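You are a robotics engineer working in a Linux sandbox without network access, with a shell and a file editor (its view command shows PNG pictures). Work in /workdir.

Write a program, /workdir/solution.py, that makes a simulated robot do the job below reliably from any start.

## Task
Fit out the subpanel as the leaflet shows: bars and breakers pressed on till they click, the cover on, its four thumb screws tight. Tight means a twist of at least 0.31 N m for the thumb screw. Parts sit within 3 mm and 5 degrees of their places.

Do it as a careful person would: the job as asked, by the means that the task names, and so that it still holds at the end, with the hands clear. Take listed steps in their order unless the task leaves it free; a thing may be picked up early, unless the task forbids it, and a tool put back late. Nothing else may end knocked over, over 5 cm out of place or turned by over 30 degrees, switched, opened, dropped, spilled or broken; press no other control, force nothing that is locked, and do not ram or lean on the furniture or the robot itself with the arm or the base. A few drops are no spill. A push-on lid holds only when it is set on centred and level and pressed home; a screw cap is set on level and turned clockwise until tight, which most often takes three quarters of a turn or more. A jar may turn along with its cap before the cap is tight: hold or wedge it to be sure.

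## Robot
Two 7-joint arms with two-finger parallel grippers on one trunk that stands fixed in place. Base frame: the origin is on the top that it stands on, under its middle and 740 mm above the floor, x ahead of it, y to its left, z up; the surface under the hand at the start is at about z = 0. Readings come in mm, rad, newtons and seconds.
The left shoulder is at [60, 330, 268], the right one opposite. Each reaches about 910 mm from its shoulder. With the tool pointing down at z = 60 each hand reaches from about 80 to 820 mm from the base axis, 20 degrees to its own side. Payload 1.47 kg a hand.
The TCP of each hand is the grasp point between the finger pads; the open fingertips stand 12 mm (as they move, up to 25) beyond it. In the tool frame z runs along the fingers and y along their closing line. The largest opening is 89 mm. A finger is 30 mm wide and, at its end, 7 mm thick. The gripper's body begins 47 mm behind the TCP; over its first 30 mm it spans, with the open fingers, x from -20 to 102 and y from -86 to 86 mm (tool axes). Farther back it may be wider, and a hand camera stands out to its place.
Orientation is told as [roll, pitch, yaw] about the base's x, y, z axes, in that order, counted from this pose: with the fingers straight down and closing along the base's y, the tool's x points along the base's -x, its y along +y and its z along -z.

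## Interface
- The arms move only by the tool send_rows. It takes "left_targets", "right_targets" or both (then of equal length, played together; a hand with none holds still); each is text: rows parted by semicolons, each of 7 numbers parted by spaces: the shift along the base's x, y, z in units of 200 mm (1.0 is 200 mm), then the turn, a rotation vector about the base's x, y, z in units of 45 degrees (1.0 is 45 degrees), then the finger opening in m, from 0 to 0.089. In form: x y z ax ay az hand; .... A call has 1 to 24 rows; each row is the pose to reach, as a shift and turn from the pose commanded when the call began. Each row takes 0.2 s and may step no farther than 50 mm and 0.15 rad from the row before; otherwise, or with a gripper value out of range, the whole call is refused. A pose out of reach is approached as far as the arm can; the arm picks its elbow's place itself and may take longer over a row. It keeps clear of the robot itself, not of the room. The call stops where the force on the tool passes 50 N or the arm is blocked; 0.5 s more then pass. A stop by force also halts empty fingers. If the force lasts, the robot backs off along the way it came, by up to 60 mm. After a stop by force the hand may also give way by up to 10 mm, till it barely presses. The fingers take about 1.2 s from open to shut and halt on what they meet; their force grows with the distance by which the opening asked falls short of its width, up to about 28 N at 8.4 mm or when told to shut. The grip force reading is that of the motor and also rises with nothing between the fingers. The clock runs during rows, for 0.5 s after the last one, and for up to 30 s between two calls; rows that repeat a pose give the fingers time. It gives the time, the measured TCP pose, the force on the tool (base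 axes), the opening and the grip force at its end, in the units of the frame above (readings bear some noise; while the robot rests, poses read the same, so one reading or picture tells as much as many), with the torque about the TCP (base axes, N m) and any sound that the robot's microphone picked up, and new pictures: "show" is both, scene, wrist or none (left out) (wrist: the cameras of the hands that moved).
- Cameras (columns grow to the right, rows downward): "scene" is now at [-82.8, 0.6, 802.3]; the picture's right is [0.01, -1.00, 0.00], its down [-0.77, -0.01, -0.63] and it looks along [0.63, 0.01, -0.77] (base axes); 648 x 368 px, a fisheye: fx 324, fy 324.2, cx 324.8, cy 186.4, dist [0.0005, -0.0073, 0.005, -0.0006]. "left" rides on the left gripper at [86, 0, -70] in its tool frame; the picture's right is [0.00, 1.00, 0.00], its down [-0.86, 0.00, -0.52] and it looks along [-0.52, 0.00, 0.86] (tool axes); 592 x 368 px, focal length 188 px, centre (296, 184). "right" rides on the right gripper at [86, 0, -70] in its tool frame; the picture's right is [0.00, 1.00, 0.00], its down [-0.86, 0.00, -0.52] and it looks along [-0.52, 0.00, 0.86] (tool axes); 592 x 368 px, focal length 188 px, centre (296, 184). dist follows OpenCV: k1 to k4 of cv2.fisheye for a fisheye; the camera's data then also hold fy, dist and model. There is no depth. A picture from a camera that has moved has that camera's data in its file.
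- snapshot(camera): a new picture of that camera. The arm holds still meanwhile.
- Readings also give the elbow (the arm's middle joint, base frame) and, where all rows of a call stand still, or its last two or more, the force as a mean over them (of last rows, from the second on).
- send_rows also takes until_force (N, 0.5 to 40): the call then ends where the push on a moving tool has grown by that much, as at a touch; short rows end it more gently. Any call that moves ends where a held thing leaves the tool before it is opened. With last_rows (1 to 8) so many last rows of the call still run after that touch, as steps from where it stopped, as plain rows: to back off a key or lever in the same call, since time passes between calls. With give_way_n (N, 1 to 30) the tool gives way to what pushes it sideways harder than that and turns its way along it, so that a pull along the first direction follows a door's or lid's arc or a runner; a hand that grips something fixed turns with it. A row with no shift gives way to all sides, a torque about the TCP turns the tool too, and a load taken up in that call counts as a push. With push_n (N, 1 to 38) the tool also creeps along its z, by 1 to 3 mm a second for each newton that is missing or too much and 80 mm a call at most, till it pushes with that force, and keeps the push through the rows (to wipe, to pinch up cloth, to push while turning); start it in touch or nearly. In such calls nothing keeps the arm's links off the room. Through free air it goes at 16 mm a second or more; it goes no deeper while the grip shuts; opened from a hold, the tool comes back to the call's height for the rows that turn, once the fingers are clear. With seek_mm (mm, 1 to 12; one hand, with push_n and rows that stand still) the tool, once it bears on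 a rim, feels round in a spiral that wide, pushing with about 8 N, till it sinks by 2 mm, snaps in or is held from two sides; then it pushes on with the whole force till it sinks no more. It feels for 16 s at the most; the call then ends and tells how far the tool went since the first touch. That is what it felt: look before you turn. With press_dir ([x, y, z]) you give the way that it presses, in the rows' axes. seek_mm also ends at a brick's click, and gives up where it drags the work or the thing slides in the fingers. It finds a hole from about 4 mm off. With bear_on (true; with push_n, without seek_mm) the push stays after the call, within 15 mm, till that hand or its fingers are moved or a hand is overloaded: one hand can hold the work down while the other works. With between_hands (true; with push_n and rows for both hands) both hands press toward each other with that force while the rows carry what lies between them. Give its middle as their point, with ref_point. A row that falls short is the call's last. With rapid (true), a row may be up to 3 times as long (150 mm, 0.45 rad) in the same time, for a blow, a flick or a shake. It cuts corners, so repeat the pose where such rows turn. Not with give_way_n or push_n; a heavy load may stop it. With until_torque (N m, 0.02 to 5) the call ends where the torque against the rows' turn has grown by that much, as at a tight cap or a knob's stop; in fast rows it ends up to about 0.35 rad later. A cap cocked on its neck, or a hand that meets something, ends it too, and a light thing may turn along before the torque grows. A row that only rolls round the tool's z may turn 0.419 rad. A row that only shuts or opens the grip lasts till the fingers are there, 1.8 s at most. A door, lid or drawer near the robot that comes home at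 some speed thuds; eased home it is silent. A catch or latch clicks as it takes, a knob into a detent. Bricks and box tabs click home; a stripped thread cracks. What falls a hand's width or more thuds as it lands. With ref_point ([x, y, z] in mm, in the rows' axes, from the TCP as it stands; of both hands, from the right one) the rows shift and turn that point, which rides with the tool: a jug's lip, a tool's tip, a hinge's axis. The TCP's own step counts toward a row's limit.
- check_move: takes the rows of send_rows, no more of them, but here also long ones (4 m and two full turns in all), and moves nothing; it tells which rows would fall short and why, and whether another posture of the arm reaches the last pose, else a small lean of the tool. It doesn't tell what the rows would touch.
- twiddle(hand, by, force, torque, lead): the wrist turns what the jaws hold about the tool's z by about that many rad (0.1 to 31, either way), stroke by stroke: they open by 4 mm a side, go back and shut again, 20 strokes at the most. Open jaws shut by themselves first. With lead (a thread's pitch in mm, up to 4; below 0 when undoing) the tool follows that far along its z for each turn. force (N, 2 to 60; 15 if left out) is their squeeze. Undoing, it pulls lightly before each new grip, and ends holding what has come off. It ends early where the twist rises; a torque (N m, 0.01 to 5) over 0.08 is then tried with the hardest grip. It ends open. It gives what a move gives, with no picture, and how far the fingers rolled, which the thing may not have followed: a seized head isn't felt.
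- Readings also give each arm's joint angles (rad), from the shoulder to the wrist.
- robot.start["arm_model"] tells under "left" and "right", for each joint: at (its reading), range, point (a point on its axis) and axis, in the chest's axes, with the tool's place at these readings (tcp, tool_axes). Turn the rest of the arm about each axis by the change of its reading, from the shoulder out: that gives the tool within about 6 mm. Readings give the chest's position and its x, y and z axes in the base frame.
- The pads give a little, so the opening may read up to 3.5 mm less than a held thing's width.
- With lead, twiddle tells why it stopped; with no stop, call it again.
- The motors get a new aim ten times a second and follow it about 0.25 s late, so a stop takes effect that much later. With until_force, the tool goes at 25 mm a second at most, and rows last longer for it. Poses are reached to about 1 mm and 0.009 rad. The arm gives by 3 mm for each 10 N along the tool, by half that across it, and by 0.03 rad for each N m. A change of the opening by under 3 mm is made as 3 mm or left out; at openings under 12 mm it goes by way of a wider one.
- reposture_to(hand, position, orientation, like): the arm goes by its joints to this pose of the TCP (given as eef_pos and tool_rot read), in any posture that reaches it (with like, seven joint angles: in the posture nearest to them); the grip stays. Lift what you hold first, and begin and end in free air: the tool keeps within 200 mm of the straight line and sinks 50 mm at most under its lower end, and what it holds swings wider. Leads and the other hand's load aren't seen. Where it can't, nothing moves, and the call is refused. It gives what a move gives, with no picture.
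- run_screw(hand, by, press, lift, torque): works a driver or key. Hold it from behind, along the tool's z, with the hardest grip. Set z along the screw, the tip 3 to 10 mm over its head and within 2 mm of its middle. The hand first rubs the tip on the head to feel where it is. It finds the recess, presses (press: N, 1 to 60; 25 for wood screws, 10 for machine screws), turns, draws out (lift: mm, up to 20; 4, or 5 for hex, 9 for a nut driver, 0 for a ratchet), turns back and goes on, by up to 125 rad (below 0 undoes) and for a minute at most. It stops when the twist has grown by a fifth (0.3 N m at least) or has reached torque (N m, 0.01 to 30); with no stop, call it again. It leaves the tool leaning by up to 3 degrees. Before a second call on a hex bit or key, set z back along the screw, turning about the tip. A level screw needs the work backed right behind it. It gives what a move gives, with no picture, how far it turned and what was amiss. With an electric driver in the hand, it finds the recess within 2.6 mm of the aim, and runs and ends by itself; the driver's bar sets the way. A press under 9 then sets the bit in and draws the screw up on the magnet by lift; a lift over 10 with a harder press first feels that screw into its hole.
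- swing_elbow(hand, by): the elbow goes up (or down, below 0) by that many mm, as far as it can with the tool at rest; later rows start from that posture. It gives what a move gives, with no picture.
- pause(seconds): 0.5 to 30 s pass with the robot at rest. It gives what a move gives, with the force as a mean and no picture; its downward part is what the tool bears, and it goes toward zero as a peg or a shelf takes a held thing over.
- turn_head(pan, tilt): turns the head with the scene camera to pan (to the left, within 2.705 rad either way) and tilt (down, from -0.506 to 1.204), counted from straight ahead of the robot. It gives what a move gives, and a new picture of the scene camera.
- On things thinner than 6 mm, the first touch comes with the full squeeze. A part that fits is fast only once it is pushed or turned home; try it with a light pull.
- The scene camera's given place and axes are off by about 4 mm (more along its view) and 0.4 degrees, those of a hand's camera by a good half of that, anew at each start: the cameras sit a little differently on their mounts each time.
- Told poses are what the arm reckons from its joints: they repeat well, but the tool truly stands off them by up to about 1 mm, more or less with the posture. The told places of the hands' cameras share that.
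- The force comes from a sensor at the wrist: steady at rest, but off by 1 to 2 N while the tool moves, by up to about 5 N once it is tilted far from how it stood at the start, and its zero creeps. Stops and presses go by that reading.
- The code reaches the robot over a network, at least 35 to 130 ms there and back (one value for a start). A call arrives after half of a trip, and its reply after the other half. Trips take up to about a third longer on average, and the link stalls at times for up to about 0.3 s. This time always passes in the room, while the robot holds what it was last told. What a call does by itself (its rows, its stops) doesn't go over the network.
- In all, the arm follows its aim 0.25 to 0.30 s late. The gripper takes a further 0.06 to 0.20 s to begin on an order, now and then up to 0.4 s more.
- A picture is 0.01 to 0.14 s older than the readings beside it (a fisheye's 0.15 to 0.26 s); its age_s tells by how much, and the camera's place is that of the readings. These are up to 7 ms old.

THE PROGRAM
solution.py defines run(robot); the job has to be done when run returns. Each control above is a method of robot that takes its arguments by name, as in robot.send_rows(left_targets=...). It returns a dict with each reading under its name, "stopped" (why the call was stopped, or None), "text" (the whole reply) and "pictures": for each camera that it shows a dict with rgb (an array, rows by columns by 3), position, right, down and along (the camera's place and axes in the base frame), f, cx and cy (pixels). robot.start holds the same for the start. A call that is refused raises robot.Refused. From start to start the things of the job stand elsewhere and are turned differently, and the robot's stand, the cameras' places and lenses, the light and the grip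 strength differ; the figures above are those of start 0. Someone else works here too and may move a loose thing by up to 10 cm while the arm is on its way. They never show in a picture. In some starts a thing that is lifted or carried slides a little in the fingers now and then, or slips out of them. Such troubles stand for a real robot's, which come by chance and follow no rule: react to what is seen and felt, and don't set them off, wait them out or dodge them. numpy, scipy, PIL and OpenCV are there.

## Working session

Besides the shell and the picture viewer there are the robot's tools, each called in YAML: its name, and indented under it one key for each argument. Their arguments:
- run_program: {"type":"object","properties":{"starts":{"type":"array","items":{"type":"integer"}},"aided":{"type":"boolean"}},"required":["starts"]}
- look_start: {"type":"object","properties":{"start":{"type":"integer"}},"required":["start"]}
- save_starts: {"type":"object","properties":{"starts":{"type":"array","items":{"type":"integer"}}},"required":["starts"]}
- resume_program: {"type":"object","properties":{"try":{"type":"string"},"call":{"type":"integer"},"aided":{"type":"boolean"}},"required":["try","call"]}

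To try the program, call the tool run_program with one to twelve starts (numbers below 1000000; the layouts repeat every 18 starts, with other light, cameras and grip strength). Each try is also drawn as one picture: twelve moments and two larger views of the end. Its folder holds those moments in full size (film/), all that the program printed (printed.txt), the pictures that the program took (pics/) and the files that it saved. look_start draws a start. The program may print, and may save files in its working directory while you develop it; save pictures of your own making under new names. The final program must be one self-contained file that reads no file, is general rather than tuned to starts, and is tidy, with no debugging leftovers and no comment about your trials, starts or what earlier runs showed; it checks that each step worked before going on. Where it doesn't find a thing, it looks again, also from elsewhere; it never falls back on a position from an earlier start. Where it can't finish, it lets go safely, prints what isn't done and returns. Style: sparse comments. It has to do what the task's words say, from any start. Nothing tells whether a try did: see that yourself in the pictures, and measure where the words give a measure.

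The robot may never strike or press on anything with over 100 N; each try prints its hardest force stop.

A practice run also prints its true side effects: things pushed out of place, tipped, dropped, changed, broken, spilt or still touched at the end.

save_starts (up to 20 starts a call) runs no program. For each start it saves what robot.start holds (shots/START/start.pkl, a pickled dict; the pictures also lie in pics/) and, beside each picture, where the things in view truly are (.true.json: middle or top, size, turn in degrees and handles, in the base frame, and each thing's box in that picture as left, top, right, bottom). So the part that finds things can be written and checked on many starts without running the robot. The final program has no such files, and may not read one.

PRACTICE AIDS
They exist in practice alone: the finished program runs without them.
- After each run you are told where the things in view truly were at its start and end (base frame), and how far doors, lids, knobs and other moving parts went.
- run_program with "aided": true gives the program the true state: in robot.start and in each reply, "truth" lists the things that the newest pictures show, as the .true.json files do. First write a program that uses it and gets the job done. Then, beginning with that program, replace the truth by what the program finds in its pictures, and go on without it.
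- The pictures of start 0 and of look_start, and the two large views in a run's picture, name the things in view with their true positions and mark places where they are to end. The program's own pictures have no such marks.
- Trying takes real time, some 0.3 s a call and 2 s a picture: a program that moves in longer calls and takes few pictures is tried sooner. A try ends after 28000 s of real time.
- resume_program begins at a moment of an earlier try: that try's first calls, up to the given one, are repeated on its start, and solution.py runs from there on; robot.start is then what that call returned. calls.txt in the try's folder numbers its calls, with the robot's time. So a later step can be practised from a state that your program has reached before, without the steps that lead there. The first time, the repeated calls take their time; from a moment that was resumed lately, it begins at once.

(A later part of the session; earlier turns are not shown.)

```bash
cd /workdir && cat src/d_view.py
```

```text
# ---------------------------------------------------------------- pictures

LENS_DOUBT = np.array([3, 3, 5, 0.008, 0.008, 0.008, 0.012, 0.02, 1.5, 1.5])


class View:
    """A hand camera's picture, with that camera's errors (place, axes, focal length, bulge, centre) and colour gains."""

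    def __init__(self, picture, tool, opening, lens, gain):
        self.rgb = np.ascontiguousarray(picture["rgb"])
        self.img = cv2.GaussianBlur(self.rgb.astype(np.float32), (0, 0), 0.6)
        self.vivid = (2 * self.img - self.img.mean(2, keepdims=True))
        self.told = axes(picture["position"], np.array(picture["down"], float), picture["along"])
        self.f = picture["f"]
        self.centre = np.array([picture["cx"], picture["cy"]]) - 0.5
        self.size = self.rgb.shape[:2]
        self.tool, self.opening, self.lens, self.gain = tool, opening, lens, gain
        self.free = self.beside_gripper()

    def camera(self, lens=None):
        lens = self.lens if lens is None else lens
        return self.told @ frame(lens[:3], lens[3:6])

    @property
    def eye(self):
        return self.camera()[:3, 3]

    def from_tool(self):
        """The same picture, with the tool's frame as the room."""
        view = copy(self)
        view.told, view.tool = inv(self.tool) @ self.told, np.eye(4)
        return view

    def project(self, points, lens=None):
        lens = self.lens if lens is None else lens
        q = apply(inv(self.camera(lens)), points)
        flat = q[..., :2] / np.maximum(q[..., 2:], 5.0)
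        bulge = 1 + lens[6] + lens[7] * np.minimum((flat ** 2).sum(-1, keepdims=True), 4)
        return self.centre + lens[8:10] + self.f * flat * bulge

    def rays(self, pixels):
        seen = (np.asarray(pixels, float) - self.centre - self.lens[8:10]) / self.f
        flat = seen
        for _ in range(4):
            flat = seen / (1 + self.lens[6] + self.lens[7] * (flat ** 2).sum(-1, keepdims=True))
        return unit(np.concatenate([flat, np.ones_like(flat[..., :1])], -1) @ self.camera()[:3, :3].T)

    def on_level(self, pixels, z):
        rays = self.rays(pixels)
        return self.eye + rays * ((z - self.eye[2]) / np.minimum(rays[..., 2:], -0.05))

    def beside_gripper(self):
        free = np.ones(self.size, np.uint8)
        tip, half = tip_reach(self.opening), self.opening / 2
        pad = corners((-16, half - 1, tip - 60), (16, half + 6, tip + 1))
        back = corners((-12, half, tip - 60), (12, half + 13, tip - 4))
        link = np.vstack([corners((-16, half, tip - 62), (16, half + 21, tip - 42)),
                          corners((-16, 10, -60), (16, 72 + half / 3, -46))])
        for part, side in itertools.product((pad, back, link), (1, -1)):
            outline = self.project(apply(self.tool, part * [1, side, 1]))
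            cv2.fillConvexPoly(free, cv2.convexHull(np.round(outline).astype(np.int32)), 0)
        free[305:] = 0
        free[:2] = free[:, :2] = free[:, -2:] = 0
        return free

    def at(self, image, pixels):
        p = np.asarray(pixels, np.float32)
        flat = p.reshape(-1, 2)
        rows = -(-len(flat) // 1000)
        grid = np.resize(flat, (max(rows, 1), 1000, 2)) if len(flat) else np.zeros((1, 1, 2), np.float32)
        values = cv2.remap(image, grid, None, cv2.INTER_LINEAR, borderMode=cv2.BORDER_CONSTANT)
        return values.reshape((-1,) + image.shape[2:])[:len(flat)].reshape(p.shape[:-1] + image.shape[2:])

    def shows(self, points):
        return self.at(self.free, self.project(points)) > 0

    def colours(self, points):
        return self.at(self.img, self.project(points)) * self.gain

    def outline(self, shape, T, others):
        """The shape's edge points that show here: indices, pixels, directions, normals and the darker side."""
        index = shape.seen(apply(inv(T), self.eye))
        points = apply(T, shape.rows[index, :3])
        keep = self.shows(points)
        for other, place in others:
            back = inv(place)
            keep[keep] = ~other.hides(apply(back, self.eye), apply(back, points[keep]), -0.5)
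        index, points = index[keep], points[keep]
        pixels, ahead, dark = self.project(points + 0.1 * np.array([0 * points, shape.rows[index, 3:6], shape.rows[index, 12:15]]) @ T[:3, :3].T)
        along = unit(ahead - pixels)
        normal = along[:, ::-1] * [1, -1]
        return index, pixels, along, normal, ((dark - pixels) * normal).sum(1)

    @cached_property
    def bank(self):
        """Edge strength by direction: sixteen ways toward the darker side, then the same for either side."""
        root = 40 * np.sqrt(self.vivid.clip(-100) + 200)
        gx, gy = (cv2.Sobel(root, cv2.CV_32F, *order, scale=1 / 8) for order in ((1, 0), (0, 1)))
        xx, xy, yy, sx, sy = (a.mean(2) for a in (gx * gx, gx * gy, gy * gy, gx, gy))
        either, falling = [], []
        for a in np.arange(8) * np.pi / 8:
            c, s = np.float32([np.cos(a), np.sin(a)])
            power = (c * c * xx + 2 * c * s * xy + s * s * yy).clip(0)
            strength = ramp(np.sqrt(power), 2, 12) * (power / (xx + yy + 0.01)) ** 2
            either.append(strength - 0.7 * cv2.blur(strength, (9, 9)))
            falling.append(c * sx + s * sy < 0)
        signed = [np.where(down == way, e, np.minimum(e, 0)) for way in (True, False) for e, down in zip(either, falling)]
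        return (np.array(signed + either + either) * 127).astype(np.int8)

    def edges(self, shape, T, reach, others=()):
        """Pairs the shape's edge points with the picture's edges: indices, pixels, normals, strengths."""
        index, pixels, along, normal, darker = self.outline(shape, T, others)
        steps = np.arange(-np.ceil(reach) - 1, np.ceil(reach) + 1.1, 0.5)
        line = pixels[:, None] + steps[:, None] * normal[:, None]
        profile = sum(self.at(self.vivid, line + k * along[:, None]) for k in (-1, 0, 1)) / 3
        change = (profile[:, 2:] - profile[:, :-2]) / np.sqrt(0.5 + (profile[:, 2:] + profile[:, :-2]).mean(2, keepdims=True) / 400)
        strength = np.sqrt((change ** 2).mean(2))
        strength[change.sum(2) * darker[:, None] > 1e-6] *= 0.1
        a, b, c = strength[:, :-2], strength[:, 1:-1], strength[:, 2:]
        steps = steps[2:-2]
        merit = np.where((b >= a) & (b > c), b, 0) * np.exp(-0.5 * (steps / (0.7 * reach)) ** 2)
        k, n = merit.argmax(1), np.arange(len(index))
        a, b, c = a[n, k], b[n, k], c[n, k]
        offset = steps[k] + 0.25 * np.clip((a - c) / np.minimum(a - 2 * b + c, -1e-6), -1, 1)
        return index, pixels + offset[:, None] * normal, normal, np.where(merit[n, k] > 0, b, 0)


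class Fit(NamedTuple):
    pose: np.ndarray
    match: float
    evidence: float


def align(shape, T, views, span, others=()):
    """Slides a shape over a level grid, `span` mm each way, to where most of its edges find an edge."""
    grid = np.arange(-span, span + 0.1, max(1.5, span / 10))
    slides = np.array(list(itertools.product(grid, grid)))
    total, count = np.zeros(len(slides)), 1e-6
    for view in views:
        index, pixels, _, normal, darker = view.outline(shape, T, others)
        way = normal * np.where(darker < 0, -1, 1)[:, None]
        layer = np.round(np.arctan2(way[:, 1], way[:, 0]) * 8 / np.pi).astype(int) % 16 + 16 * (abs(darker) < 1e-6)
        points = apply(T, shape.rows[index, :3])
        moved = pixels + np.tensordot(slides, view.project(points + np.eye(2, 3)[:, None]) - pixels, 1)
        u, v = ((moved[..., k] + 0.5).astype(int).clip(0, view.size[1 - k] - 1) for k in (0, 1))
        total += view.bank[layer, v, u] @ shape.rows[index, 16] / 127
        count += shape.rows[index, 16].sum()
    return Fit(shift(*slides[total.argmax()]) @ T, total.max() / count, total.max() - 0.15 * count)


def free_pose(start, dofs):
    """Poses near `start`: shifts x, y, z along the room's axes and turns a, b, c about them, u, v, w about its own."""
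    def pose(values):
        v = dict.fromkeys("xyzabcuvw", 0.0) | dict(zip(dofs, values))
        T = about(start, start[:3, 3], frame(turn=np.array([v["a"], v["b"], v["c"]]) / 40))
        return shift(v["x"], v["y"], v["z"]) @ T @ frame(turn=np.array([v["u"], v["v"], v["w"]]) / 40)
    return pose


def fit(shape, start, views, dofs="xyzabc", reaches=(5, 3, 2, 1.5, 1.5), others=(), lens=None, hold=0.05):
    """Moves a shape till its edges lie on the pictures' edges; `match` is the share of edges that then agree.

    With `lens`, the camera's errors are solved for as well, in place."""
    pose = free_pose(start, dofs)
    n = len(dofs)
    x = np.zeros(n) if lens is None else np.concatenate([np.zeros(n), lens / LENS_DOUBT])
    stiffness = np.concatenate([np.ones(n) * hold, np.full(len(x) - n, 3.0)])

    def misses(x, pairs):
        T = pose(x[:n])
        errors = None if lens is None else x[n:] * LENS_DOUBT
        return np.concatenate([((view.project(apply(T, shape.rows[index, :3]), errors) - pixels) * normal).sum(1)
                               for view, (index, pixels, normal, _) in zip(views, pairs)])

    for reach in reaches:
        pairs = [view.edges(shape, pose(x[:n]), reach, others) for view in views]
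        strength = np.concatenate([pair[3] for pair in pairs])
        if len(strength) < 8:
            return Fit(start, 0.0, 0.0)
        weight = np.concatenate([shape.rows[pair[0], 16] for pair in pairs])
        trust = weight * np.clip((strength - 2) / 12, 0, 1)
        r = misses(x, pairs)
        if len(x):
            J = np.column_stack([(misses(x + d, pairs) - r) / 0.01 for d in 0.01 * np.eye(len(x))])
            dx = np.zeros(len(x))
            for scale in (0.6, 0.4, 0.3):
                w = trust / (1 + ((r + J @ dx) / (scale * reach)) ** 2) ** 2
                dx = -np.linalg.solve(J.T @ (J * w[:, None]) + np.diag(stiffness), J.T @ (w * r) + stiffness * x)
            x, r = x + dx, r + J @ dx
        if lens is not None:
            lens[:] = x[n:] * LENS_DOUBT
    match = float((trust * np.exp(-0.5 * (r / 0.7) ** 2)).sum() / weight.sum())
    return Fit(pose(x[:n]), match, (match - 0.4) * weight.sum())
```

```bash
cd /workdir && cat src/e_find.py
```

```text
# ---------------------------------------------------------------- finding things

def chroma(rgb):
    rgb = rgb + 8
    return np.log(rgb[..., 0] / rgb[..., 1]), np.log(rgb[..., 2] / rgb[..., 1]), rgb.mean(-1)


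def tone(rgb, name):
    """How well colours fit a material, from 0 to 1."""
    red, blue, light = chroma(rgb)
    plain = ramp(red, -0.09, -0.02) * ramp(red, 0.35, 0.25) * ramp(blue, -0.24, -0.14) * ramp(blue, 0.25, 0.15)
    return {"plain": lambda: plain,
            "grey": lambda: plain * ramp(light, 80, 120) * ramp(red - blue, 0.27, 0.18),
            "white": lambda: plain * ramp(light, 130, 180) * ramp(red - blue, 0.2, 0.1),
            "black": lambda: np.maximum(plain * ramp(light, 135, 90), ramp(light, 45, 30)),
            "wood": lambda: ramp(red, -0.04, 0.02) * ramp(red, 0.35, 0.25) * ramp(red - blue, 0.16, 0.26) * ramp(light, 60, 90),
            "mat": lambda: ramp(red, 0.0, -0.06) * ramp(blue, 0.0, -0.08),
            "red": lambda: ramp(red, 0.3, 0.6) * ramp(blue, -0.4, -0.28),
            "green": lambda: ramp(red, -0.22, -0.45) * ramp(blue, 0, -0.15),
            "blue": lambda: ramp(blue, 0.15, 0.35),
            "copper": lambda: ramp(red - blue, 0.2, 0.6)}[name]().astype(np.float32)


def shade(shape, T, views, solid, name):
    """How well one solid of a shape shows that material."""
    hull = apply(T, shape.hulls[solid])
    if len(shape.hulls) == 1:
        # A bar's sides mirror what it lies on, so only its upper face tells.
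        hull = hull[np.argsort(hull @ (T[:3, :3] @ np.round(T[2, :3] / abs(T[2, :3]).max() * 0.5001)))[4:]]
    points = np.vstack([hull.mean(0) + k * (hull - hull.mean(0)) for k in (0.25, 0.5, 0.75)])
    values = np.concatenate([tone(view.colours(points), name)[view.shows(points)] for view in views])
    return float(values.mean()) if len(values) else 0.0


class Plan:
    """A picture laid flat on one level, with the things already known blanked out."""

    def __init__(self, view, level, step, known=(), in_box=False):
        self.step = step
        half = int(1.3 * (view.eye[2] - level) / step)
        grid = np.arange(-half, half + 1) * step
        self.points = np.dstack([*np.meshgrid(grid + view.eye[0], grid + view.eye[1]), np.full((len(grid),) * 2, level)])
        free = view.free.copy()
        for shape, T in known:
            for hull in [] if shape is BOARD else [shape.points] if shape is BOX and not in_box else shape.hulls:
                outline = view.project(apply(T, hull)).clip(-2000, 2000)
                cv2.fillConvexPoly(free, cv2.convexHull(np.round(outline).astype(np.int32)), 0)
        self.shown = view.shows(self.points).astype(np.float32)
        self.open = (view.at(free, view.project(self.points)) > 0) & (self.points[..., 0] > 320) & (self.points[..., 0] < 790)
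        self.rgb = view.colours(self.points).astype(np.float32)

    def tones(self, *names):
        return np.dstack([tone(self.rgb, name) * self.shown for name in names])

    def mean(self, image, size):
        return cv2.blur(image, tuple(int(v / self.step / 2) * 2 + 1 for v in size), borderType=cv2.BORDER_CONSTANT)

    def ring(self, image, inner, outer):
        a, b = np.prod(inner), np.prod(outer)
        return (self.mean(image, outer) * b - self.mean(image, inner) * a) / (b - a)

    def peaks(self, layers, measure, yaws, apart, least, most):
        """The best places and yaws for `measure`, which rates a pattern lying along x at each place."""
        n = len(layers)
        best, turned = np.zeros((n, n), np.float32), np.zeros((n, n))
        for yaw in yaws:
            turn = cv2.getRotationMatrix2D(((n - 1) / 2,) * 2, float(yaw), 1)
            score = measure(*cv2.split(cv2.warpAffine(layers, turn, (n, n))))
            score = cv2.warpAffine(score, turn, (n, n), flags=cv2.INTER_LINEAR | cv2.WARP_INVERSE_MAP)
            turned[score > best] = yaw
            best = np.maximum(best, score)
        best *= self.open
        found = []
        while len(found) < most and best.max() > least:
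            row, column = np.unravel_index(best.argmax(), best.shape)
            found.append((float(best[row, column]), self.points[row, column], turned[row, column]))
            cv2.circle(best, (int(column), int(row)), int(apart / self.step), 0, -1)
        return found


def best_fit(shape, guesses, views, span, dofs, reaches=(4, 3, 2, 1.5, 1.5), others=(), keep=3, hold=0.05):
    rough = sorted((align(shape, T, views, span, others) for T in guesses), key=lambda f: -f.evidence)
    fine = [fit(shape, f.pose, views, dofs, reaches, others, hold=hold) for f in rough[:keep]]
    return max(fine, key=lambda f: f.evidence, default=Fit(np.eye(4), 0.0, 0.0))


def balance(view, box):
    """Sets a camera's colour gains so that the box's posts come out grey."""
    posts = apply(box, [(x + a, y + b, BOX_TOP) for x, y in SCREW_HOLES for a in (-8, 8) for b in (-8, 8)])
    grey = np.median(view.colours(posts[view.shows(posts)]), 0)
    view.gain *= grey.mean() / grey


def find_box(view):
    """Looks for the dark slot block in its grey tray; the box's x points away from the copper stabs."""
    plan = Plan(view, 15, 3)
    red, blue, light = chroma(plan.rgb)
    layers = np.dstack([ramp(light, 100, 60), ramp(np.hypot(red, blue), 0.35, 0.2)]) * plan.shown[..., None]

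    def measure(dark, dull):
        return plan.mean(dark, (70, 250)) - plan.ring(dark, (95, 275), (170, 300)) + plan.mean(dull, (190, 320)) - 1
    marks = plan.peaks(layers.astype(np.float32), measure, range(0, 180, 4), 100, 0.05, 3)
    guesses = [frame(at * [1, 1, 0]) @ spin(Z, yaw + more) for _, at, yaw in marks for more in range(-8, 9, 2)]
    found = best_fit(BOX, guesses, [view], 36, "xyc")
    if found.match < 0.5:
        return None
    stabs = np.array([(x, (n - 4.5) * SLOT_PITCH + y, 18) for n in range(10) for x in (-29, -25, -21) for y in (-2, 0, 2)])
    return max((found.pose, found.pose @ spin(Z, 180)), key=lambda T: tone(view.colours(apply(T, stabs)), "copper").sum())


def find_cover(views, known, level=20, guesses=()):
    guesses = list(guesses)
    for view in views:
        plan = Plan(view, level, 3, known)

        def measure(grey):
            return (plan.ring(grey, (60, 270), (190, 320)) - 0.5 * plan.mean(grey, (36, 240))
                    - plan.ring(grey, (215, 345), (250, 380)))
        guesses += [frame(at) @ spin(Z, yaw) for _, at, yaw in plan.peaks(plan.tones("grey"), measure, range(0, 180, 3), 40, 0.2, 2)]
    found = best_fit(COVER, guesses, views, 15, "xyzabc", (10, 8, 6, 4, 3, 2, 1.5), known)
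    return found.pose if found.match > 0.5 else None


def find_board(views, known):
    """The board, with its x toward the row of screw holes."""
    guesses = []
    for view in views:
        plan = Plan(view, BOARD_TOP, 3)

        def measure(wood, black):
            return plan.mean(wood + 0.7 * black, 2 * BOARD_HALF) - plan.ring(wood, 2 * BOARD_HALF + 8, 2 * BOARD_HALF + 45)
        for _, at, yaw in plan.peaks(plan.tones("wood", "black"), measure, range(-45, 46, 3), 20, 0.3, 3):
            guesses.append(frame(at * [1, 1, 0]) @ spin(Z, yaw))
    found = best_fit(BOARD, guesses, views, 20, "xyc", (8, 6, 4, 3, 2, 1.5), known)
    return found.pose if found.match > 0.45 else None


def seeds(kind, view, known, in_box=False):
    """Places in a picture where a part of this kind may be: (score, point on the line of sight, yaw)."""
    if kind == "screw":
        plan = Plan(view, 22, 2, known, in_box)

        def measure(black):
            return plan.mean(black, (16, 16)) - 0.8 * plan.ring(black, (36, 36), (50, 50))
        return plan.peaks(plan.tones("black"), measure, [0], 22, 0.25, 8)
    if kind in BAR_PLACES:
        plan = Plan(view, 22, 2, known, in_box)
        vivid = 2 * plan.rgb - plan.rgb.mean(2, keepdims=True)
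        metal = (1 - plan.tones("mat", "wood").max(2)) * ramp(plan.rgb.mean(2), 35, 60)

        def measure(*layers):
            image, metal, free = np.dstack(layers[:3]), layers[3], cv2.erode(layers[4], np.ones((3, 3)))
            gx, gy = (np.linalg.norm(cv2.Sobel(image, -1, *order), axis=2) for order in ((1, 0), (0, 1)))
            side = cv2.dilate(plan.mean(ramp(gy - 1.5 * gx, 15, 120) * free, (80, 2)), np.ones((3, 1)))
            end = cv2.dilate(plan.mean(ramp(gx - gy, 15, 120) * free, (2, 10)), np.ones((1, 9)))
            sides = np.minimum(np.roll(side, 4, 0), np.roll(side, -4, 0))
            ends = np.roll(end, 22, 1) + np.roll(end, -22, 1)
            return sides * (0.3 + 0.35 * ends) * (0.2 + 0.8 * plan.mean(metal * free, (84, 10)))
        layers = np.dstack([vivid, metal, plan.open]).astype(np.float32)
        return plan.peaks(layers, measure, range(0, 180, 4), 25, 0.08, 4)
    plan = Plan(view, 68, 2, known, in_box)
    wide = 2 * SHAPES[kind].hulls[2][:, 1].max()

    def measure(colour, black):
        return (plan.mean(colour, (44, wide)) - plan.ring(colour, (56, wide + 12), (76, wide + 32))
                + 0.3 * plan.ring(black, (46, wide), (72, wide)) * (plan.mean(colour, (44, wide)) > 0.2))
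    return plan.peaks(plan.tones(kind, "black"), measure, range(0, 180, 15), 30, 0.25, 5)


def rests_at(kind, view, point, yaw, levels, usual):
    """Resting poses of a part that would show at this point of a picture: the usual ones, or all of them."""
    shape, ray, level = SHAPES[kind], point - view.eye, np.eye(4)
    around = [spin(Z, yaw + a) for a in range(0, 360, 15)]
    if kind in BAR_PLACES:
        along = spin(Z, yaw)[:3, 0]
        poses = [shift(z=z) @ axes((0, 0, 0), along, Z) for z in levels]
        for rise in (-0.6, -0.4, -0.2, 0.2, 0.4, 0.6):
            y = unit(along + rise * ray / ray[2])
            poses.append(resting(shape, axes((0, 0, 0), y, Z - y * y[2])))
        if not usual:
            poses = [shift(z=z) @ resting(shape, a @ spin(X, 90)) for a in around[:6] for z in levels]
    elif kind == "screw":
        turns = [level, spin(Y, 180)] + [a @ spin(Y, tilt) for a in around[::3] for tilt in (56, 90)]
        poses = [shift(z=z) @ resting(shape, turn) for turn in turns for z in levels]
        poses += [shift(z=z - SHANK) for z in levels if z > SHANK]
    else:
        rests = [level] if usual else [spin(X, 90), spin(X, -90), spin(Y, 90), spin(Y, -90)]
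        poses = [shift(z=z) @ resting(shape, a @ rest) for a in around for rest in rests for z in levels]
    middle = shape.hulls[2 if kind in COLOURS else 0].mean(0)
    return [frame(view.eye + ray * (apply(T, middle)[2] - view.eye[2]) / ray[2] - apply(T, middle)) @ T for T in poses]


def squared_up(kind, T, levels):
    """The pose stood square on the nearest level, where it nearly is so."""
    shape = SHAPES[kind]
    k = abs(T[2, :3]).argmax()
    up = T[:3, k] * np.sign(T[2, k])
    if angle(up, Z) > 10 or (kind == "screw" and k != 2):
        return None
    T = about(T, shape.middle(T), frame(turn=unit(np.cross(up, Z)) * angle(up, Z) * DEG))
    sunk = [0, SHANK, BOX_TOP + COVER_THICK - SCREW_REST] if kind == "screw" and T[2, 2] > 0 else [0]
    gaps = np.subtract.outer(levels, sunk).ravel() - apply(T, shape.points)[:, 2].min()
    gap = gaps[abs(gaps).argmin()]
    return shift(z=gap) @ T if abs(gap) < 3 else None


def settle(kind, poses, views, span, others, levels):
    """The best of these poses after fitting; the part is taken to tilt only where the pictures insist."""
    shape = SHAPES[kind]
    if kind in BAR_PLACES:
        found = best_fit(BARE_BAR, poses, views, span, "xyzcu", others=others, keep=4)
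        middle = shape.middle(np.eye(4))
        rolls = [found.pose @ about(np.eye(4), middle, spin(Y, roll)) for roll in (0, 90, 180, 270)]
        found = max((fit(shape, T, views, "xyzabc", (2, 2, 1.5, 1.5), others) for T in rolls), key=lambda f: f.evidence)
    else:
        found = best_fit(shape, poses, views, span, "xyzc", others=others, keep=5, hold=(0.05, 0.05, 6 if kind == "screw" else 1, 0.05))
        if found.match < 0.3:
            return found
        tilted = fit(shape, found.pose, views, "xyzabc", (3, 2, 1.5, 1.5), others)
        found = tilted if tilted.match > found.match + (0.06 if kind == "screw" else 0.02) else found
    square = squared_up(kind, found.pose, levels)
    if square is None:
        return found
    square = fit(shape, square, views, "xyc", (2, 2, 1.5, 1.5), others)
    return square if square.match > found.match - 0.1 else found


def plausible(kind, found, views, others):
    shape = SHAPES[kind]
    points = apply(found.pose, shape.points)
    core = apply(found.pose, shape.hulls[0].mean(0) + 0.6 * (shape.hulls[0] - shape.hulls[0].mean(0)))
    if found.match < (0.42 if kind == "screw" else 0.5) or not -5 < points[:, 2].min() < 90:
        return False
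    if any(other.holds(apply(inv(T), core), -1).mean() > 0.2 for other, T in others):
        return False
    if kind in BAR_PLACES:
        copper, wood, mat = (shade(shape, found.pose, views, 0, name) for name in ("copper", "wood", "mat"))
        return wood + mat < 0.65 and (copper > 0.35) == (kind == "copper")
    if kind == "screw":
        return shade(shape, found.pose, views, 0, "black") > 0.5
    return shade(shape, found.pose, views, 2, kind) > 0.12 and shade(shape, found.pose, views, 1, "black") > 0.25


def nearby(known, point):
    return [(shape, T) for shape, T in known if norm((T[:3, 3] - point)[:2]) < 100 + abs(shape.points).max()]


def find_parts(kind, count, views, known, levels_at, guess=None, in_box=False):
    """Up to `count` poses of loose parts of this kind; `guess` is a pose to try first."""
    shape, found = SHAPES[kind], []
    marks = sorted(((*seed, view) for view in views for seed in seeds(kind, view, known, in_box)), key=lambda seed: -seed[0])
    marks = marks[:6 + 4 * count]
    if guess is not None:
        marks.insert(0, (np.inf, apply(guess, shape.hulls[2 if kind in COLOURS else 0].mean(0)), heading(guess[:3, 1]), views[0]))
    for usual, (score, point, yaw, view) in itertools.product((True, False)[:1 + (kind != "screw")], marks):
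        sure = [f.pose for f in found if f.match > 0.58]
        if len(sure) >= count:
            break
        if any(shape.hides(apply(inv(T), view.eye), apply(inv(T), [2 * point - view.eye]), 4)[0] for T in sure):
            continue
        near = sorted((v for v in views if v.shows(point)), key=lambda v: norm(v.eye - point))[:3]
        others, levels = nearby(known, point), levels_at(point)
        poses = rests_at(kind, view, point, yaw, levels, usual) + [guess] * (score == np.inf)
        best = settle(kind, poses, near, 9 if kind == "screw" else 16, others, levels) if near else Fit(np.eye(4), 0.0, 0.0)
        if plausible(kind, best, near, others):
            rivals = [f for f in found if norm(shape.middle(f.pose) - shape.middle(best.pose)) < 22]
            if all(f.match < best.match for f in rivals):
                found = [f for f in found if all(f is not rival for rival in rivals)] + [best]
    return [f.pose for f in sorted(found, key=lambda f: -f.match)[:count]]


def in_hand(kind, grasp, view):
    """The tool's pose on a held part, as the picture shows it; the part can only slide down or turn between the pads."""
    shape, views, pinch = SHAPES[kind], [view.from_tool()], (0, 0, tip_reach(view.opening) - 4)
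    dofs, hold = ("xz", [3, 0.05]) if kind == "screw" else ("xzb", [0.05, 0.05, 1])
    down = unit(-view.tool[2, :3] * [1, 0, 1])
    best = fit(shape, inv(grasp), views, dofs, (3, 2, 1.5, 1.5), hold=np.maximum(hold, [0, 4, 4][:len(dofs)]))
    starts = [frame(slide * down) @ about(inv(grasp), pinch, spin(Y, turn))
              for slide, turn in itertools.product((0, 2.5, 5, 7.5), (0,) if kind == "screw" or best.match > 0.5 else (0, -10, 10))]
    other = max((fit(shape, T, views, dofs, (3, 2, 1.5, 1.5), hold=hold) for T in starts), key=lambda f: f.match)
    best = other if other.match > best.match + 0.04 else best
    return inv(best.pose) if best.match > 0.3 else grasp
```

```bash
cd /workdir && cat src/f_hand.py src/g_plan.py
```

```text
# ---------------------------------------------------------------- hands

UPPER_ARM, FOREARM, WRIST = np.array([(52.5, 0, 293), (-77.5, 0, 342.5), (-76, 0, 246.8)])
CLEAR = 104.0  # everything on the table stays under this height
STILL = (0, 0, 0)


class Trouble(Exception):
    """A step did not go as planned."""


class Slipped(Trouble):
    """A held thing has left the fingers."""


@cache
def finger_points(width, opening):
    """The room that the fingers sweep between two openings, in the tool's frame."""
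    tip = tip_reach(width)
    one = np.vstack([surface((-15, width / 2, tip - 9), (15, opening / 2 + 7.3, tip), 3.8),
                     surface((-15, width / 2, tip - 40), (15, opening / 2 + 13, tip - 9), 5)])
    return np.vstack([one, one * [1, -1, 1]])


@cache
def body_points(opening):
    tip, link, knuckle = tip_reach(opening), opening / 2 + 26, 54 + 0.38 * opening
    blocks = [((-12, -link, tip - 53), (12, link, tip - 42), 10), ((-10, -knuckle, -75), (10, knuckle, tip - 56), 12),
              ((-23, -53, -90), (23, 53, -46), 12), ((-33, -54, -190), (33, 54, -90), 22),
              ((60, -17, -100), (103, 17, -64), 12), ((-56, -20, -119), (-33, 20, -82), 14),
              ((-50, -50, -300), (50, 50, -190), 34)]
    return np.vstack([surface(*block) for block in blocks])


class Hand:
    def __init__(self, robot, name, shared):
        self.robot, self.name, self.shared = robot, name, shared
        self.side = 1 if name == "left" else -1
        self.shoulder = np.array([60.0, 330.0 * self.side, 268.0])
        self.mirror = np.resize([-self.side, 1], 7)
        # The left shoulder's housing faces the leaflet; rolling the upper arm turns it away.
        self.swivel = 22 * DEG if name == "left" else 0.0
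        self.lens, self.gain = np.zeros(len(LENS_DOUBT)), np.ones(3)
        self.asked = 89.0
        self.load, self.width = np.zeros((0, 3)), 0.0

    def call(self, control, **arguments):
        try:
            reply = getattr(self.robot, control)(**arguments)
        except self.robot.Refused as why:
            raise Trouble(f"{control} was refused: {why}")
        self.shared.update(reply)
        heard = "".join(line for line in reply["text"].splitlines() if line.startswith("heard"))
        self.shared["latched"] += heard.count("snap") + heard.count("click") - heard.count("pop")
        return reply

    @property
    def pose(self):
        turn = Rotation.from_euler("xyz", self.shared[self.name + "_tool_rot"]).as_rotvec()
        return frame(self.shared[self.name + "_eef_pos"], turn) @ spin(Y, 180)

    @property
    def at(self):
        return self.pose[:3, 3]

    @property
    def opening(self):
        return self.shared[self.name + "_opening"]

    @property
    def force(self):
        return np.array(self.shared[self.name + "_ft_force"], float)

    @property
    def joints(self):
        return np.array(self.shared[self.name + "_joint angles"]) / DEG * self.mirror

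    def posture(self, poses):
        """For tool poses, with the elbow up: the wrist's place and the joint angles in degrees."""
        x, z = poses[..., :3, 0], poses[..., :3, 2]
        wrist = foot = poses[..., :3, 3] - WRIST[2] * z
        kink = np.arctan2(UPPER_ARM[0], UPPER_ARM[2]) - np.arctan2(FOREARM[0], FOREARM[2])
        for _ in range(7):
            way = wrist - self.shoulder
            elbow = np.pi + kink - corner(norm(UPPER_ARM), norm(FOREARM), np.linalg.norm(way, axis=-1))
            ahead = UPPER_ARM[0] + FOREARM[0] * np.cos(elbow) + FOREARM[2] * np.sin(elbow)
            along = UPPER_ARM[2] - FOREARM[0] * np.sin(elbow) + FOREARM[2] * np.cos(elbow)
            reach = np.hypot(way[..., 0], way[..., 1])
            aside = np.arcsin((ahead * np.sin(self.swivel) / reach).clip(-1, 1))
            pan = np.arctan2(way[..., 1], way[..., 0]) - aside
            shoulder = np.arctan2(reach * np.cos(aside), way[..., 2]) - np.arctan2(ahead * np.cos(self.swivel), along)
            out = blend(X, Y, pan)
            upper = blend(Z, out, shoulder)
            front = blend(blend(out, -Z, shoulder), np.cross(Z, out), self.swivel)
            forearm = blend(upper, front, elbow)
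            offset = unit(forearm - z * dot(forearm, z)[..., None])
            wrist = foot + WRIST[0] * offset
        roll, bend = turn_about(forearm, np.cross(upper, front), np.cross(forearm, z)), np.arccos(dot(forearm, z).clip(-1, 1))
        return wrist, np.stack([pan, shoulder, 0 * pan + self.swivel, elbow, roll, bend, turn_about(z, offset, x)], -1) / DEG

    def tool_at(self, joints):
        T = frame(self.shoulder)
        for axis, degrees, link in zip((Z, Y) * 4, joints, (0, 0, UPPER_ARM, FOREARM, 0, WRIST, 0)):
            T = T @ spin(axis, degrees) @ frame(link)
        return T @ spin(Z, 180)

    def strain(self, poses):
        """Above 1 where a joint would be near its limit, or the upper arm or the wrist near the leaflet's stand."""
        wrist, joints = self.posture(poses)
        pan, shoulder, _, elbow, roll, bend, twist = np.moveaxis(joints, -1, 0)
        stoop = 1 + (shoulder - np.interp(-self.side * pan, [5, 20, 35, 55], [44, 49, 50, 56])) / 150
        low = (stand_height(wrist[..., 0] - 110) + 70) / np.maximum(wrist[..., 2], 1)
        return np.max([stoop, 1 + (52 - elbow) / 200, elbow / 155, abs(roll) / 105, abs(bend - 82) / 60, abs(twist) / 148, low], 0)

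    def within_reach(self, T):
        inward = unit((self.shoulder - T[:3, 3]) * [1, 1, 0])
        poses = np.array([frame(k * inward) @ T for k in range(0, 200, 10)])
        return poses[self.strain(poses).clip(0.98).argmin()]

    def move(self, control, **arguments):
        """Tells why a moving call was stopped, if it was."""
        stopped = self.call(control, **arguments)["stopped"]
        if len(self.load) and ("left the tool" in (stopped or "") or self.opening < 0.5 * self.width):
            self.load = self.load[:0]
            raise Slipped("it slipped out of the fingers")
        return stopped

    def rows(self, shifts, opening=None, **options):
        self.asked = self.asked if opening is None else float(np.clip(opening, 0, 89))
        text = ";".join(" ".join(f"{v:.6f}" for v in (*np.array(way) / 200, *STILL, self.asked / 1000)) for way in shifts)
        return self.move("send_rows", **{self.name + "_targets": text}, **options)

    def slide(self, way, step=25.0, opening=None, **options):
        n = int(np.clip(np.ceil(norm(way) / step), 1, 24))
        return self.rows([np.array(way, float) * (i + 1) / n for i in range(n)], opening, **options)

    def ease_to(self, height, step=2.0, force=4.0):
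        """Goes gently down or up till the TCP is at this height; tells whether it met something first."""
        way = height - self.at[2]
        legs = int(np.ceil(abs(way) / (24 * step)))
        return any(self.slide(way / legs * Z, step, until_force=force) for _ in range(legs))

    def swing(self, T):
        """Goes straight by the joints to a pose, in the planned posture."""
        turn = Rotation.from_matrix((T @ spin(Y, 180))[:3, :3]).as_euler("xyz")
        like = self.posture(T)[1] * self.mirror * DEG
        stopped = self.move("reposture_to", hand=self.name, position=list(T[:3, 3]), orientation=list(turn), like=list(like))
        if stopped or norm(self.at - T[:3, 3]) > 4:
            raise Trouble(f"the {self.name} hand does not get to {np.round(T[:3, 3])}")

    def too_low(self, T):
        """By how much a pose has to be lifted for the gripper and its load to be above everything."""
        return max(0, CLEAR - apply(T, np.vstack([finger_points(0, 40), body_points(60), self.load]))[:, 2].min())

    def rise(self, step=25.0):
        if self.too_low(self.pose) > 3:
            self.slide(self.too_low(self.pose) * Z, step)

    def travel(self, T, opening=None):
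        """Goes up, over everything and carefully down to a pose."""
        self.rise()
        above = shift(z=self.too_low(T)) @ T
        for _ in range(4):
            poses = [self.tool_at(joints) for joints in np.linspace(self.joints, self.posture(above)[1], 11)]
            dip = max(map(self.too_low, poses))
            if dip < 6:
                break
            self.swing(shift(z=dip + 10) @ poses[5])
        self.swing(above)
        if opening is not None and abs(opening - self.asked) > 1:
            self.grip(opening)
        if above[2, 3] - T[2, 3] > 3 and self.ease_to(T[2, 3], 5, 6):
            raise Trouble(f"the {self.name} hand met something on its way down")

    def unwind(self):
        """Takes the arm to its waiting place, with the elbow up and the wrist in the middle of its range."""
        if self.at[2] < 320:
            self.slide((0, 0, 330 - self.at[2]), 40)
        self.swing(pointing_down((450, 330 * self.side, 330), 180))

    def park(self):
        T = pointing_down((420, 470 * self.side, 280), 150 * self.side)
        if norm(self.at - T[:3, 3]) > 20:
            self.travel(T)

    def press(self, lowest, most=46.0):
        """Presses down in steps till a click is heard; the arm's sideways creep under load is steered against."""
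        out, rest, latched = unit((self.at - self.shoulder) * [1, 1, 0]), self.force, self.shared["latched"]
        for _ in range(16):
            load = self.force - rest
            if self.shared["latched"] > latched or self.force[2] > most - 1.5 or self.at[2] < lowest:
                break
            depth = min(5.0, 0.6 * (most - self.force[2]))
            if self.slide(-depth * (Z + 0.27 * out * (load[2] > 1)) + 0.2 * load * [1, 1, 0]):
                break

    def seek(self):
        self.rows([STILL] * 2, push_n=5, seek_mm=3, press_dir=[0, 0, -1])

    def grip(self, opening):
        self.rows([STILL], opening)

    def hold(self, shape, grasp):
        self.load, self.width = apply(inv(grasp), shape.points), self.opening

    def release(self, opening):
        self.load = self.load[:0]
        self.grip(opening)

    def look(self):
        picture = self.call("snapshot", camera=self.name)["pictures"][self.name]
        return View(picture, self.pose, self.opening, self.lens, self.gain)


# ---------------------------------------------------------------- planning grasps

MARGINS = (0.5, 1.5, 3.0, 5.0, 8.0)
CROWDING = np.array([np.inf, 30, 12, 4, 1, 0])
MOST_LEAN, MOST_SLOPE, MOST_DROP = 68, 28, 16.0
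AWKWARD = 240


class Relief:
    """The height of things, seen from above on a millimetre grid."""

    CORNER, SIZE = np.array([100, -1000]), np.array([800, 2000])

    def __init__(self, things):
        self.height = np.zeros(self.SIZE, np.float32)
        self.height += stand_height(self.CORNER[0] + np.arange(self.SIZE[0]))[:, None]
        for shape, T in things:
            for (normals, offsets), hull in zip(shape.solids, shape.hulls):
                cells = self.cells(apply(T, hull))
                window = tuple(slice(c.min(), c.max() + 1) for c in cells)
                xy = np.moveaxis(np.mgrid[window], 0, -1) + self.CORNER
                normals = normals @ T[:3, :3].T
                up = np.where(abs(normals[:, 2]) < 1e-6, 1e-6, normals[:, 2])
                z = (offsets + normals @ T[:3, 3] - xy @ normals[:, :2].T) / up
                top, bottom = z[..., up > 0].min(-1), z[..., up < 0].max(-1)
                self.height[window] = np.maximum(self.height[window], np.where(top > bottom, top, 0))

    def cells(self, points):
        return tuple((points[..., k] - self.CORNER[k] + 0.5).astype(int).clip(0, self.SIZE[k] - 1) for k in (0, 1))

    @cached_property
    def layers(self):
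        discs = [cv2.getStructuringElement(cv2.MORPH_ELLIPSE, (2 * int(margin) + 1,) * 2) for margin in MARGINS]
        return [cv2.dilate(self.height, disc) + margin / 2 for disc, margin in zip(discs, MARGINS)]

    def margins_kept(self, poses, points):
        placed = points @ poses[:, :3, :3].transpose(0, 2, 1) + poses[:, None, :3, 3]
        cells = self.cells(placed)
        return sum((placed[..., 2] > layer[cells]).all(1).astype(int) for layer in self.layers)

    def crowding(self, poses, width, opening):
        """A cost for how near the gripper comes to things on its way straight down to these poses."""
        fingers = self.margins_kept(poses, finger_points(width, opening))
        return np.where(self.margins_kept(poses, body_points(opening)) >= 4, CROWDING[fingers], np.inf)

    def levels(self, point):
        """The heights of the main flat faces around a point."""
        row, column = self.cells(np.asarray(point))
        patch = self.height[max(row - 40, 0):row + 41, max(column - 40, 0):column + 41]
        heights, counts = np.unique(patch.round(1), return_counts=True)
        return [float(heights[k]) for k in np.argsort(-counts)[:3] if counts[k] > 150] or [0.0]

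    def room(self, points):
        """How far the surface stays flat and low around each point."""
        flats = [(abs(self.height - level) < 1).astype(np.uint8) for level in (0, BOARD_TOP)]
        return sum(cv2.distanceTransform(flat, cv2.DIST_L2, 3)[self.cells(points)] for flat in flats)


class Part:
    def __init__(self, kind, pose):
        self.kind, self.shape, self.pose = kind, SHAPES[kind], pose
        self.sure = kind in COLOURS and self.turns_needed == 0
        self.failed = []

    @property
    def middle(self):
        return self.shape.middle(self.pose)

    @property
    def turns_needed(self):
        """How many quarter turns in the fingers it takes to stand it upright."""
        tilt = angle(self.pose[:3, 2], Z)
        if tilt < 45:
            return 0
        return 1 if (abs(self.pose[2, 1]) > 0.7 if self.kind in BAR_PLACES else tilt < 135) else 2

    def is_at(self, goal):
        turned = self.kind in COLOURS and angle(self.pose[:3, 0], goal[:3, 0]) > 6
        way = self.pose[:3, 3] - goal[:3, 3]
        return norm(way[:2]) < 2.5 and abs(way[2]) < 4.5 and angle(self.pose[:3, 2], Z) < 10 and not turned

    def pinches(self):
        """Where it can be pinched: point, closing line, width and a cost, in its own frame."""
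        if self.kind == "screw":
            level = heading(np.cross(self.pose[2, :3], Z))
            height, width = (3.5, 5) if self.turns_needed == 2 else (21.5, 25)
            return [((0, 0, height), spin(Z, level + a)[:3, 0], width, 0) for a in range(0, 180, 15)] + [((0, 0, 14.1), Z, 28, 10)]
        if self.kind in BAR_PLACES:
            return [((0, y, 5.8), line, 12, abs(y) / 8) for y in (0, -17, 17, -34, 34) for line in (X, Z)]
        wide = round(2 * self.shape.hulls[2][:, 1].max())
        sides = [((x, 0, z), Y, wide, 6) for x, z in ((0, 50), (0, 26), (-24, 26), (24, 26))]
        return [((0, 0, 47), X, 44, 0), ((0, 0, 53), X, 44, 25), ((0, 0, 26), X, 73, 8)] + sides

    def grasps(self):
        """Sets of tool poses in its frame that differ in how deep and how far aside they take it: poses, costs, width."""
        aside, bite = np.array(list(itertools.product((0, -4, 4, -8, 8, -12, 12), (3, 4, 5, 7)))).T
        for point, line, width, cost in self.pinches():
            if abs(90 - angle(self.pose[:3, :3] @ line, Z)) > MOST_SLOPE:
                continue
            offsets = np.array([shift(x, 0, z - tip_reach(width)) for x, z in zip(aside, bite)])
            for side, turn in itertools.product((1, -1), np.arange(0, 360, 7.5)):
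                along = spin(line, turn)[:3, :3] @ (X if line[2] else Z)
                if angle(self.pose[:3, :3] @ along, -Z) < MOST_LEAN:
                    yield axes(point, side * line, along) @ offsets, cost + (aside / 4) ** 2 + 2 * (7 - bite), width

    def rests(self, turns):
        """Its resting attitudes that are this many quarter turns from upright."""
        if self.kind == "screw":
            rolls = range(0, 180, 30) if self.turns_needed == 2 else [heading(self.pose[2, :2]) + 180]
            return [[], [spin(Y, 90) @ spin(Z, -roll) for roll in rolls], [spin(Y, 180)]][turns]
        about_x, about_y = ([spin(axis, a) for a in (90, -90)] for axis in (X, Y))
        return ([[np.eye(4)], about_x, about_y] if self.kind in BAR_PLACES else [[np.eye(4)], about_x + about_y, []])[turns]


class Move(NamedTuple):
    cost: float
    hand: Hand
    grasp: np.ndarray
    width: float
    opening: float
    target: np.ndarray
    release: float


def effort(hand, poses, lift, leaning=1.0):
    """A cost for leaning the tool and stretching the arm, at these poses and `lift` above them."""
    lean, slope = np.arccos(-poses[..., 2, 2].clip(-1, 1)) / DEG, np.arcsin(abs(poses[..., 2, 1]).clip(0, 1)) / DEG
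    cost = np.where((lean < MOST_LEAN) & (slope < MOST_SLOPE), leaning * ((lean / 15) ** 2 + ramp(lean, 2, 6)) + (slope / 8) ** 2, np.inf)
    some = np.isfinite(cost)
    strain = np.maximum(hand.strain(poses[some]), hand.strain(shift(z=lift) @ poses[some]))
    cost[some] += np.where(strain > 1.06, np.inf, np.interp(strain, [0.85, 1, 1.002, 1.06], [0, 6, 150, 250]))
    return cost


def roomiest(relief, poses, width, openings):
    """For each pose, the cost of the better opening, and that opening."""
    costs = np.array([relief.crowding(poses, width, width + more) + extra for more, extra in openings])
    return costs.min(0), width + np.array(openings)[costs.argmin(0), 0]


def clearance(relief, T, move):
    """How far above a pose the tool has to stop for the fingers to stay off the things beside it."""
    lifts = np.arange(-3, MOST_DROP + 5, 0.5)
    kept = relief.margins_kept(np.array([shift(z=lift) @ T for lift in lifts]), finger_points(move.width, move.release))
    return lifts[(kept >= 2).argmax()] + 0.7


def plan_move(hand, part, targets, extras, here, there, limit):
    """The cheapest grasp, under `limit`, with which this hand takes a part to one of the target poses."""
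    sets = list(part.grasps())
    if not sets or not len(targets):
        return None
    lifts = [CLEAR - apply(T, part.shape.points)[:, 2].min() for T in (part.pose, targets[0])]
    central = np.array([poses[1] for poses, _, _ in sets])
    picking = effort(hand, part.pose @ central, lifts[0])
    for T in part.failed:
        picking += 20 * np.exp(-((part.pose @ central - T)[:, :3, :3] ** 2).sum((1, 2)) / 0.4)
    putting = effort(hand, targets @ central[:, None], lifts[1], 2.5 if part.kind == "screw" else 1.2) + extras
    bounds = picking + putting.min(1) + [costs.min() for _, costs, _ in sets]
    own, best = Relief([(part.shape, part.pose)]), None
    for k in np.argsort(bounds):
        if bounds[k] >= limit:
            break
        grasps, costs, width = sets[k]
        picks = part.pose @ grasps
        crowding, openings = roomiest(here, picks, width, ((12, 0), (6, 6)))
        clear = own.margins_kept(picks, np.vstack([finger_points(width + 12, width + 12), body_points(width)])) >= 2
        clear &= [not part.shape.holds(apply(grasp, finger_points(width + 2, width + 6)), 0.5).any() for grasp in grasps]
        costs = np.where(clear, picking[k] + costs + crowding, np.inf)
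        for t in np.argsort(putting[k])[:10]:
            some = np.flatnonzero(costs + putting[k, t] < limit)
            if len(some):
                crowding, releases = roomiest(there, targets[t] @ grasps[some], width, ((10, 0), (5, 2)))
                totals = costs[some] + putting[k, t] + crowding
                g = totals.argmin()
                if totals[g] < limit:
                    limit = totals[g]
                    best = Move(limit, hand, grasps[some[g]], width, openings[some[g]], targets[t], releases[g])
    return best


def pushes(hand, shape, pose, lengths, spread, fixed, relief):
    """Ways to slide a thing over the table, clear of `fixed`, with shut fingertips: cost, first tool pose and travel."""
    points, middle = apply(pose, shape.points), shape.middle(pose)
    low, high = points.min(0), points.max(0)
    core = np.mgrid[tuple(slice(a, b, 3) for a, b in zip(low, high))].reshape(3, -1).T
    core = core[shape.holds(apply(inv(pose), core), -1.5)]
    for length, turn in itertools.product(lengths, (0, 180, 90, 270, 45, 135, 225, 315)[:8 if spread == 1 else 4]):
        way = spin(Z, heading(pose[:3, 1]) + turn)[:3, 0]
        slides = np.arange(0, length + 6, 5)[:, None] * way
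        swept = core + slides[:, None]
        blocked = (fixed.height[fixed.cells(swept)] > np.maximum(core[:, 2], stand_height(swept[..., 0] - 1)) + 1).any()
        if blocked or middle[0] + length * way[0] > max(680, middle[0] + 5):
            continue
        choices = []
        for (yaw, half, asides), height in itertools.product(((0, 15, (0, -3, 3, -5, 5)), (90, 13, (0, -6, 6, -11, 11))), (0.3, 0.5)):
            behind = middle + (dot(points - middle, way).min() - half - 5) * way
            behind[2] = low[2] + height * min(high[2] - low[2], 26)
            for aside, flip, lean in itertools.product(asides, (0, 180), (0, -11, 11, -22, 22)):
                T = frame(behind + spread * aside * np.cross(Z, way)) @ spin(way, lean) @ pointing_down(tip_reach(0) * Z, heading(way) + yaw + flip)
                poses = np.array([frame(slide) @ T for slide in slides[::2]])
                choices.append(((relief.crowding(poses, 0, 0) + effort(hand, poses, CLEAR)).max() + abs(aside) + 8 * height, T))
        cost, T = min(choices, key=lambda choice: choice[0])
        if cost < np.inf:
            yield cost + length / 3, T, length * way
```

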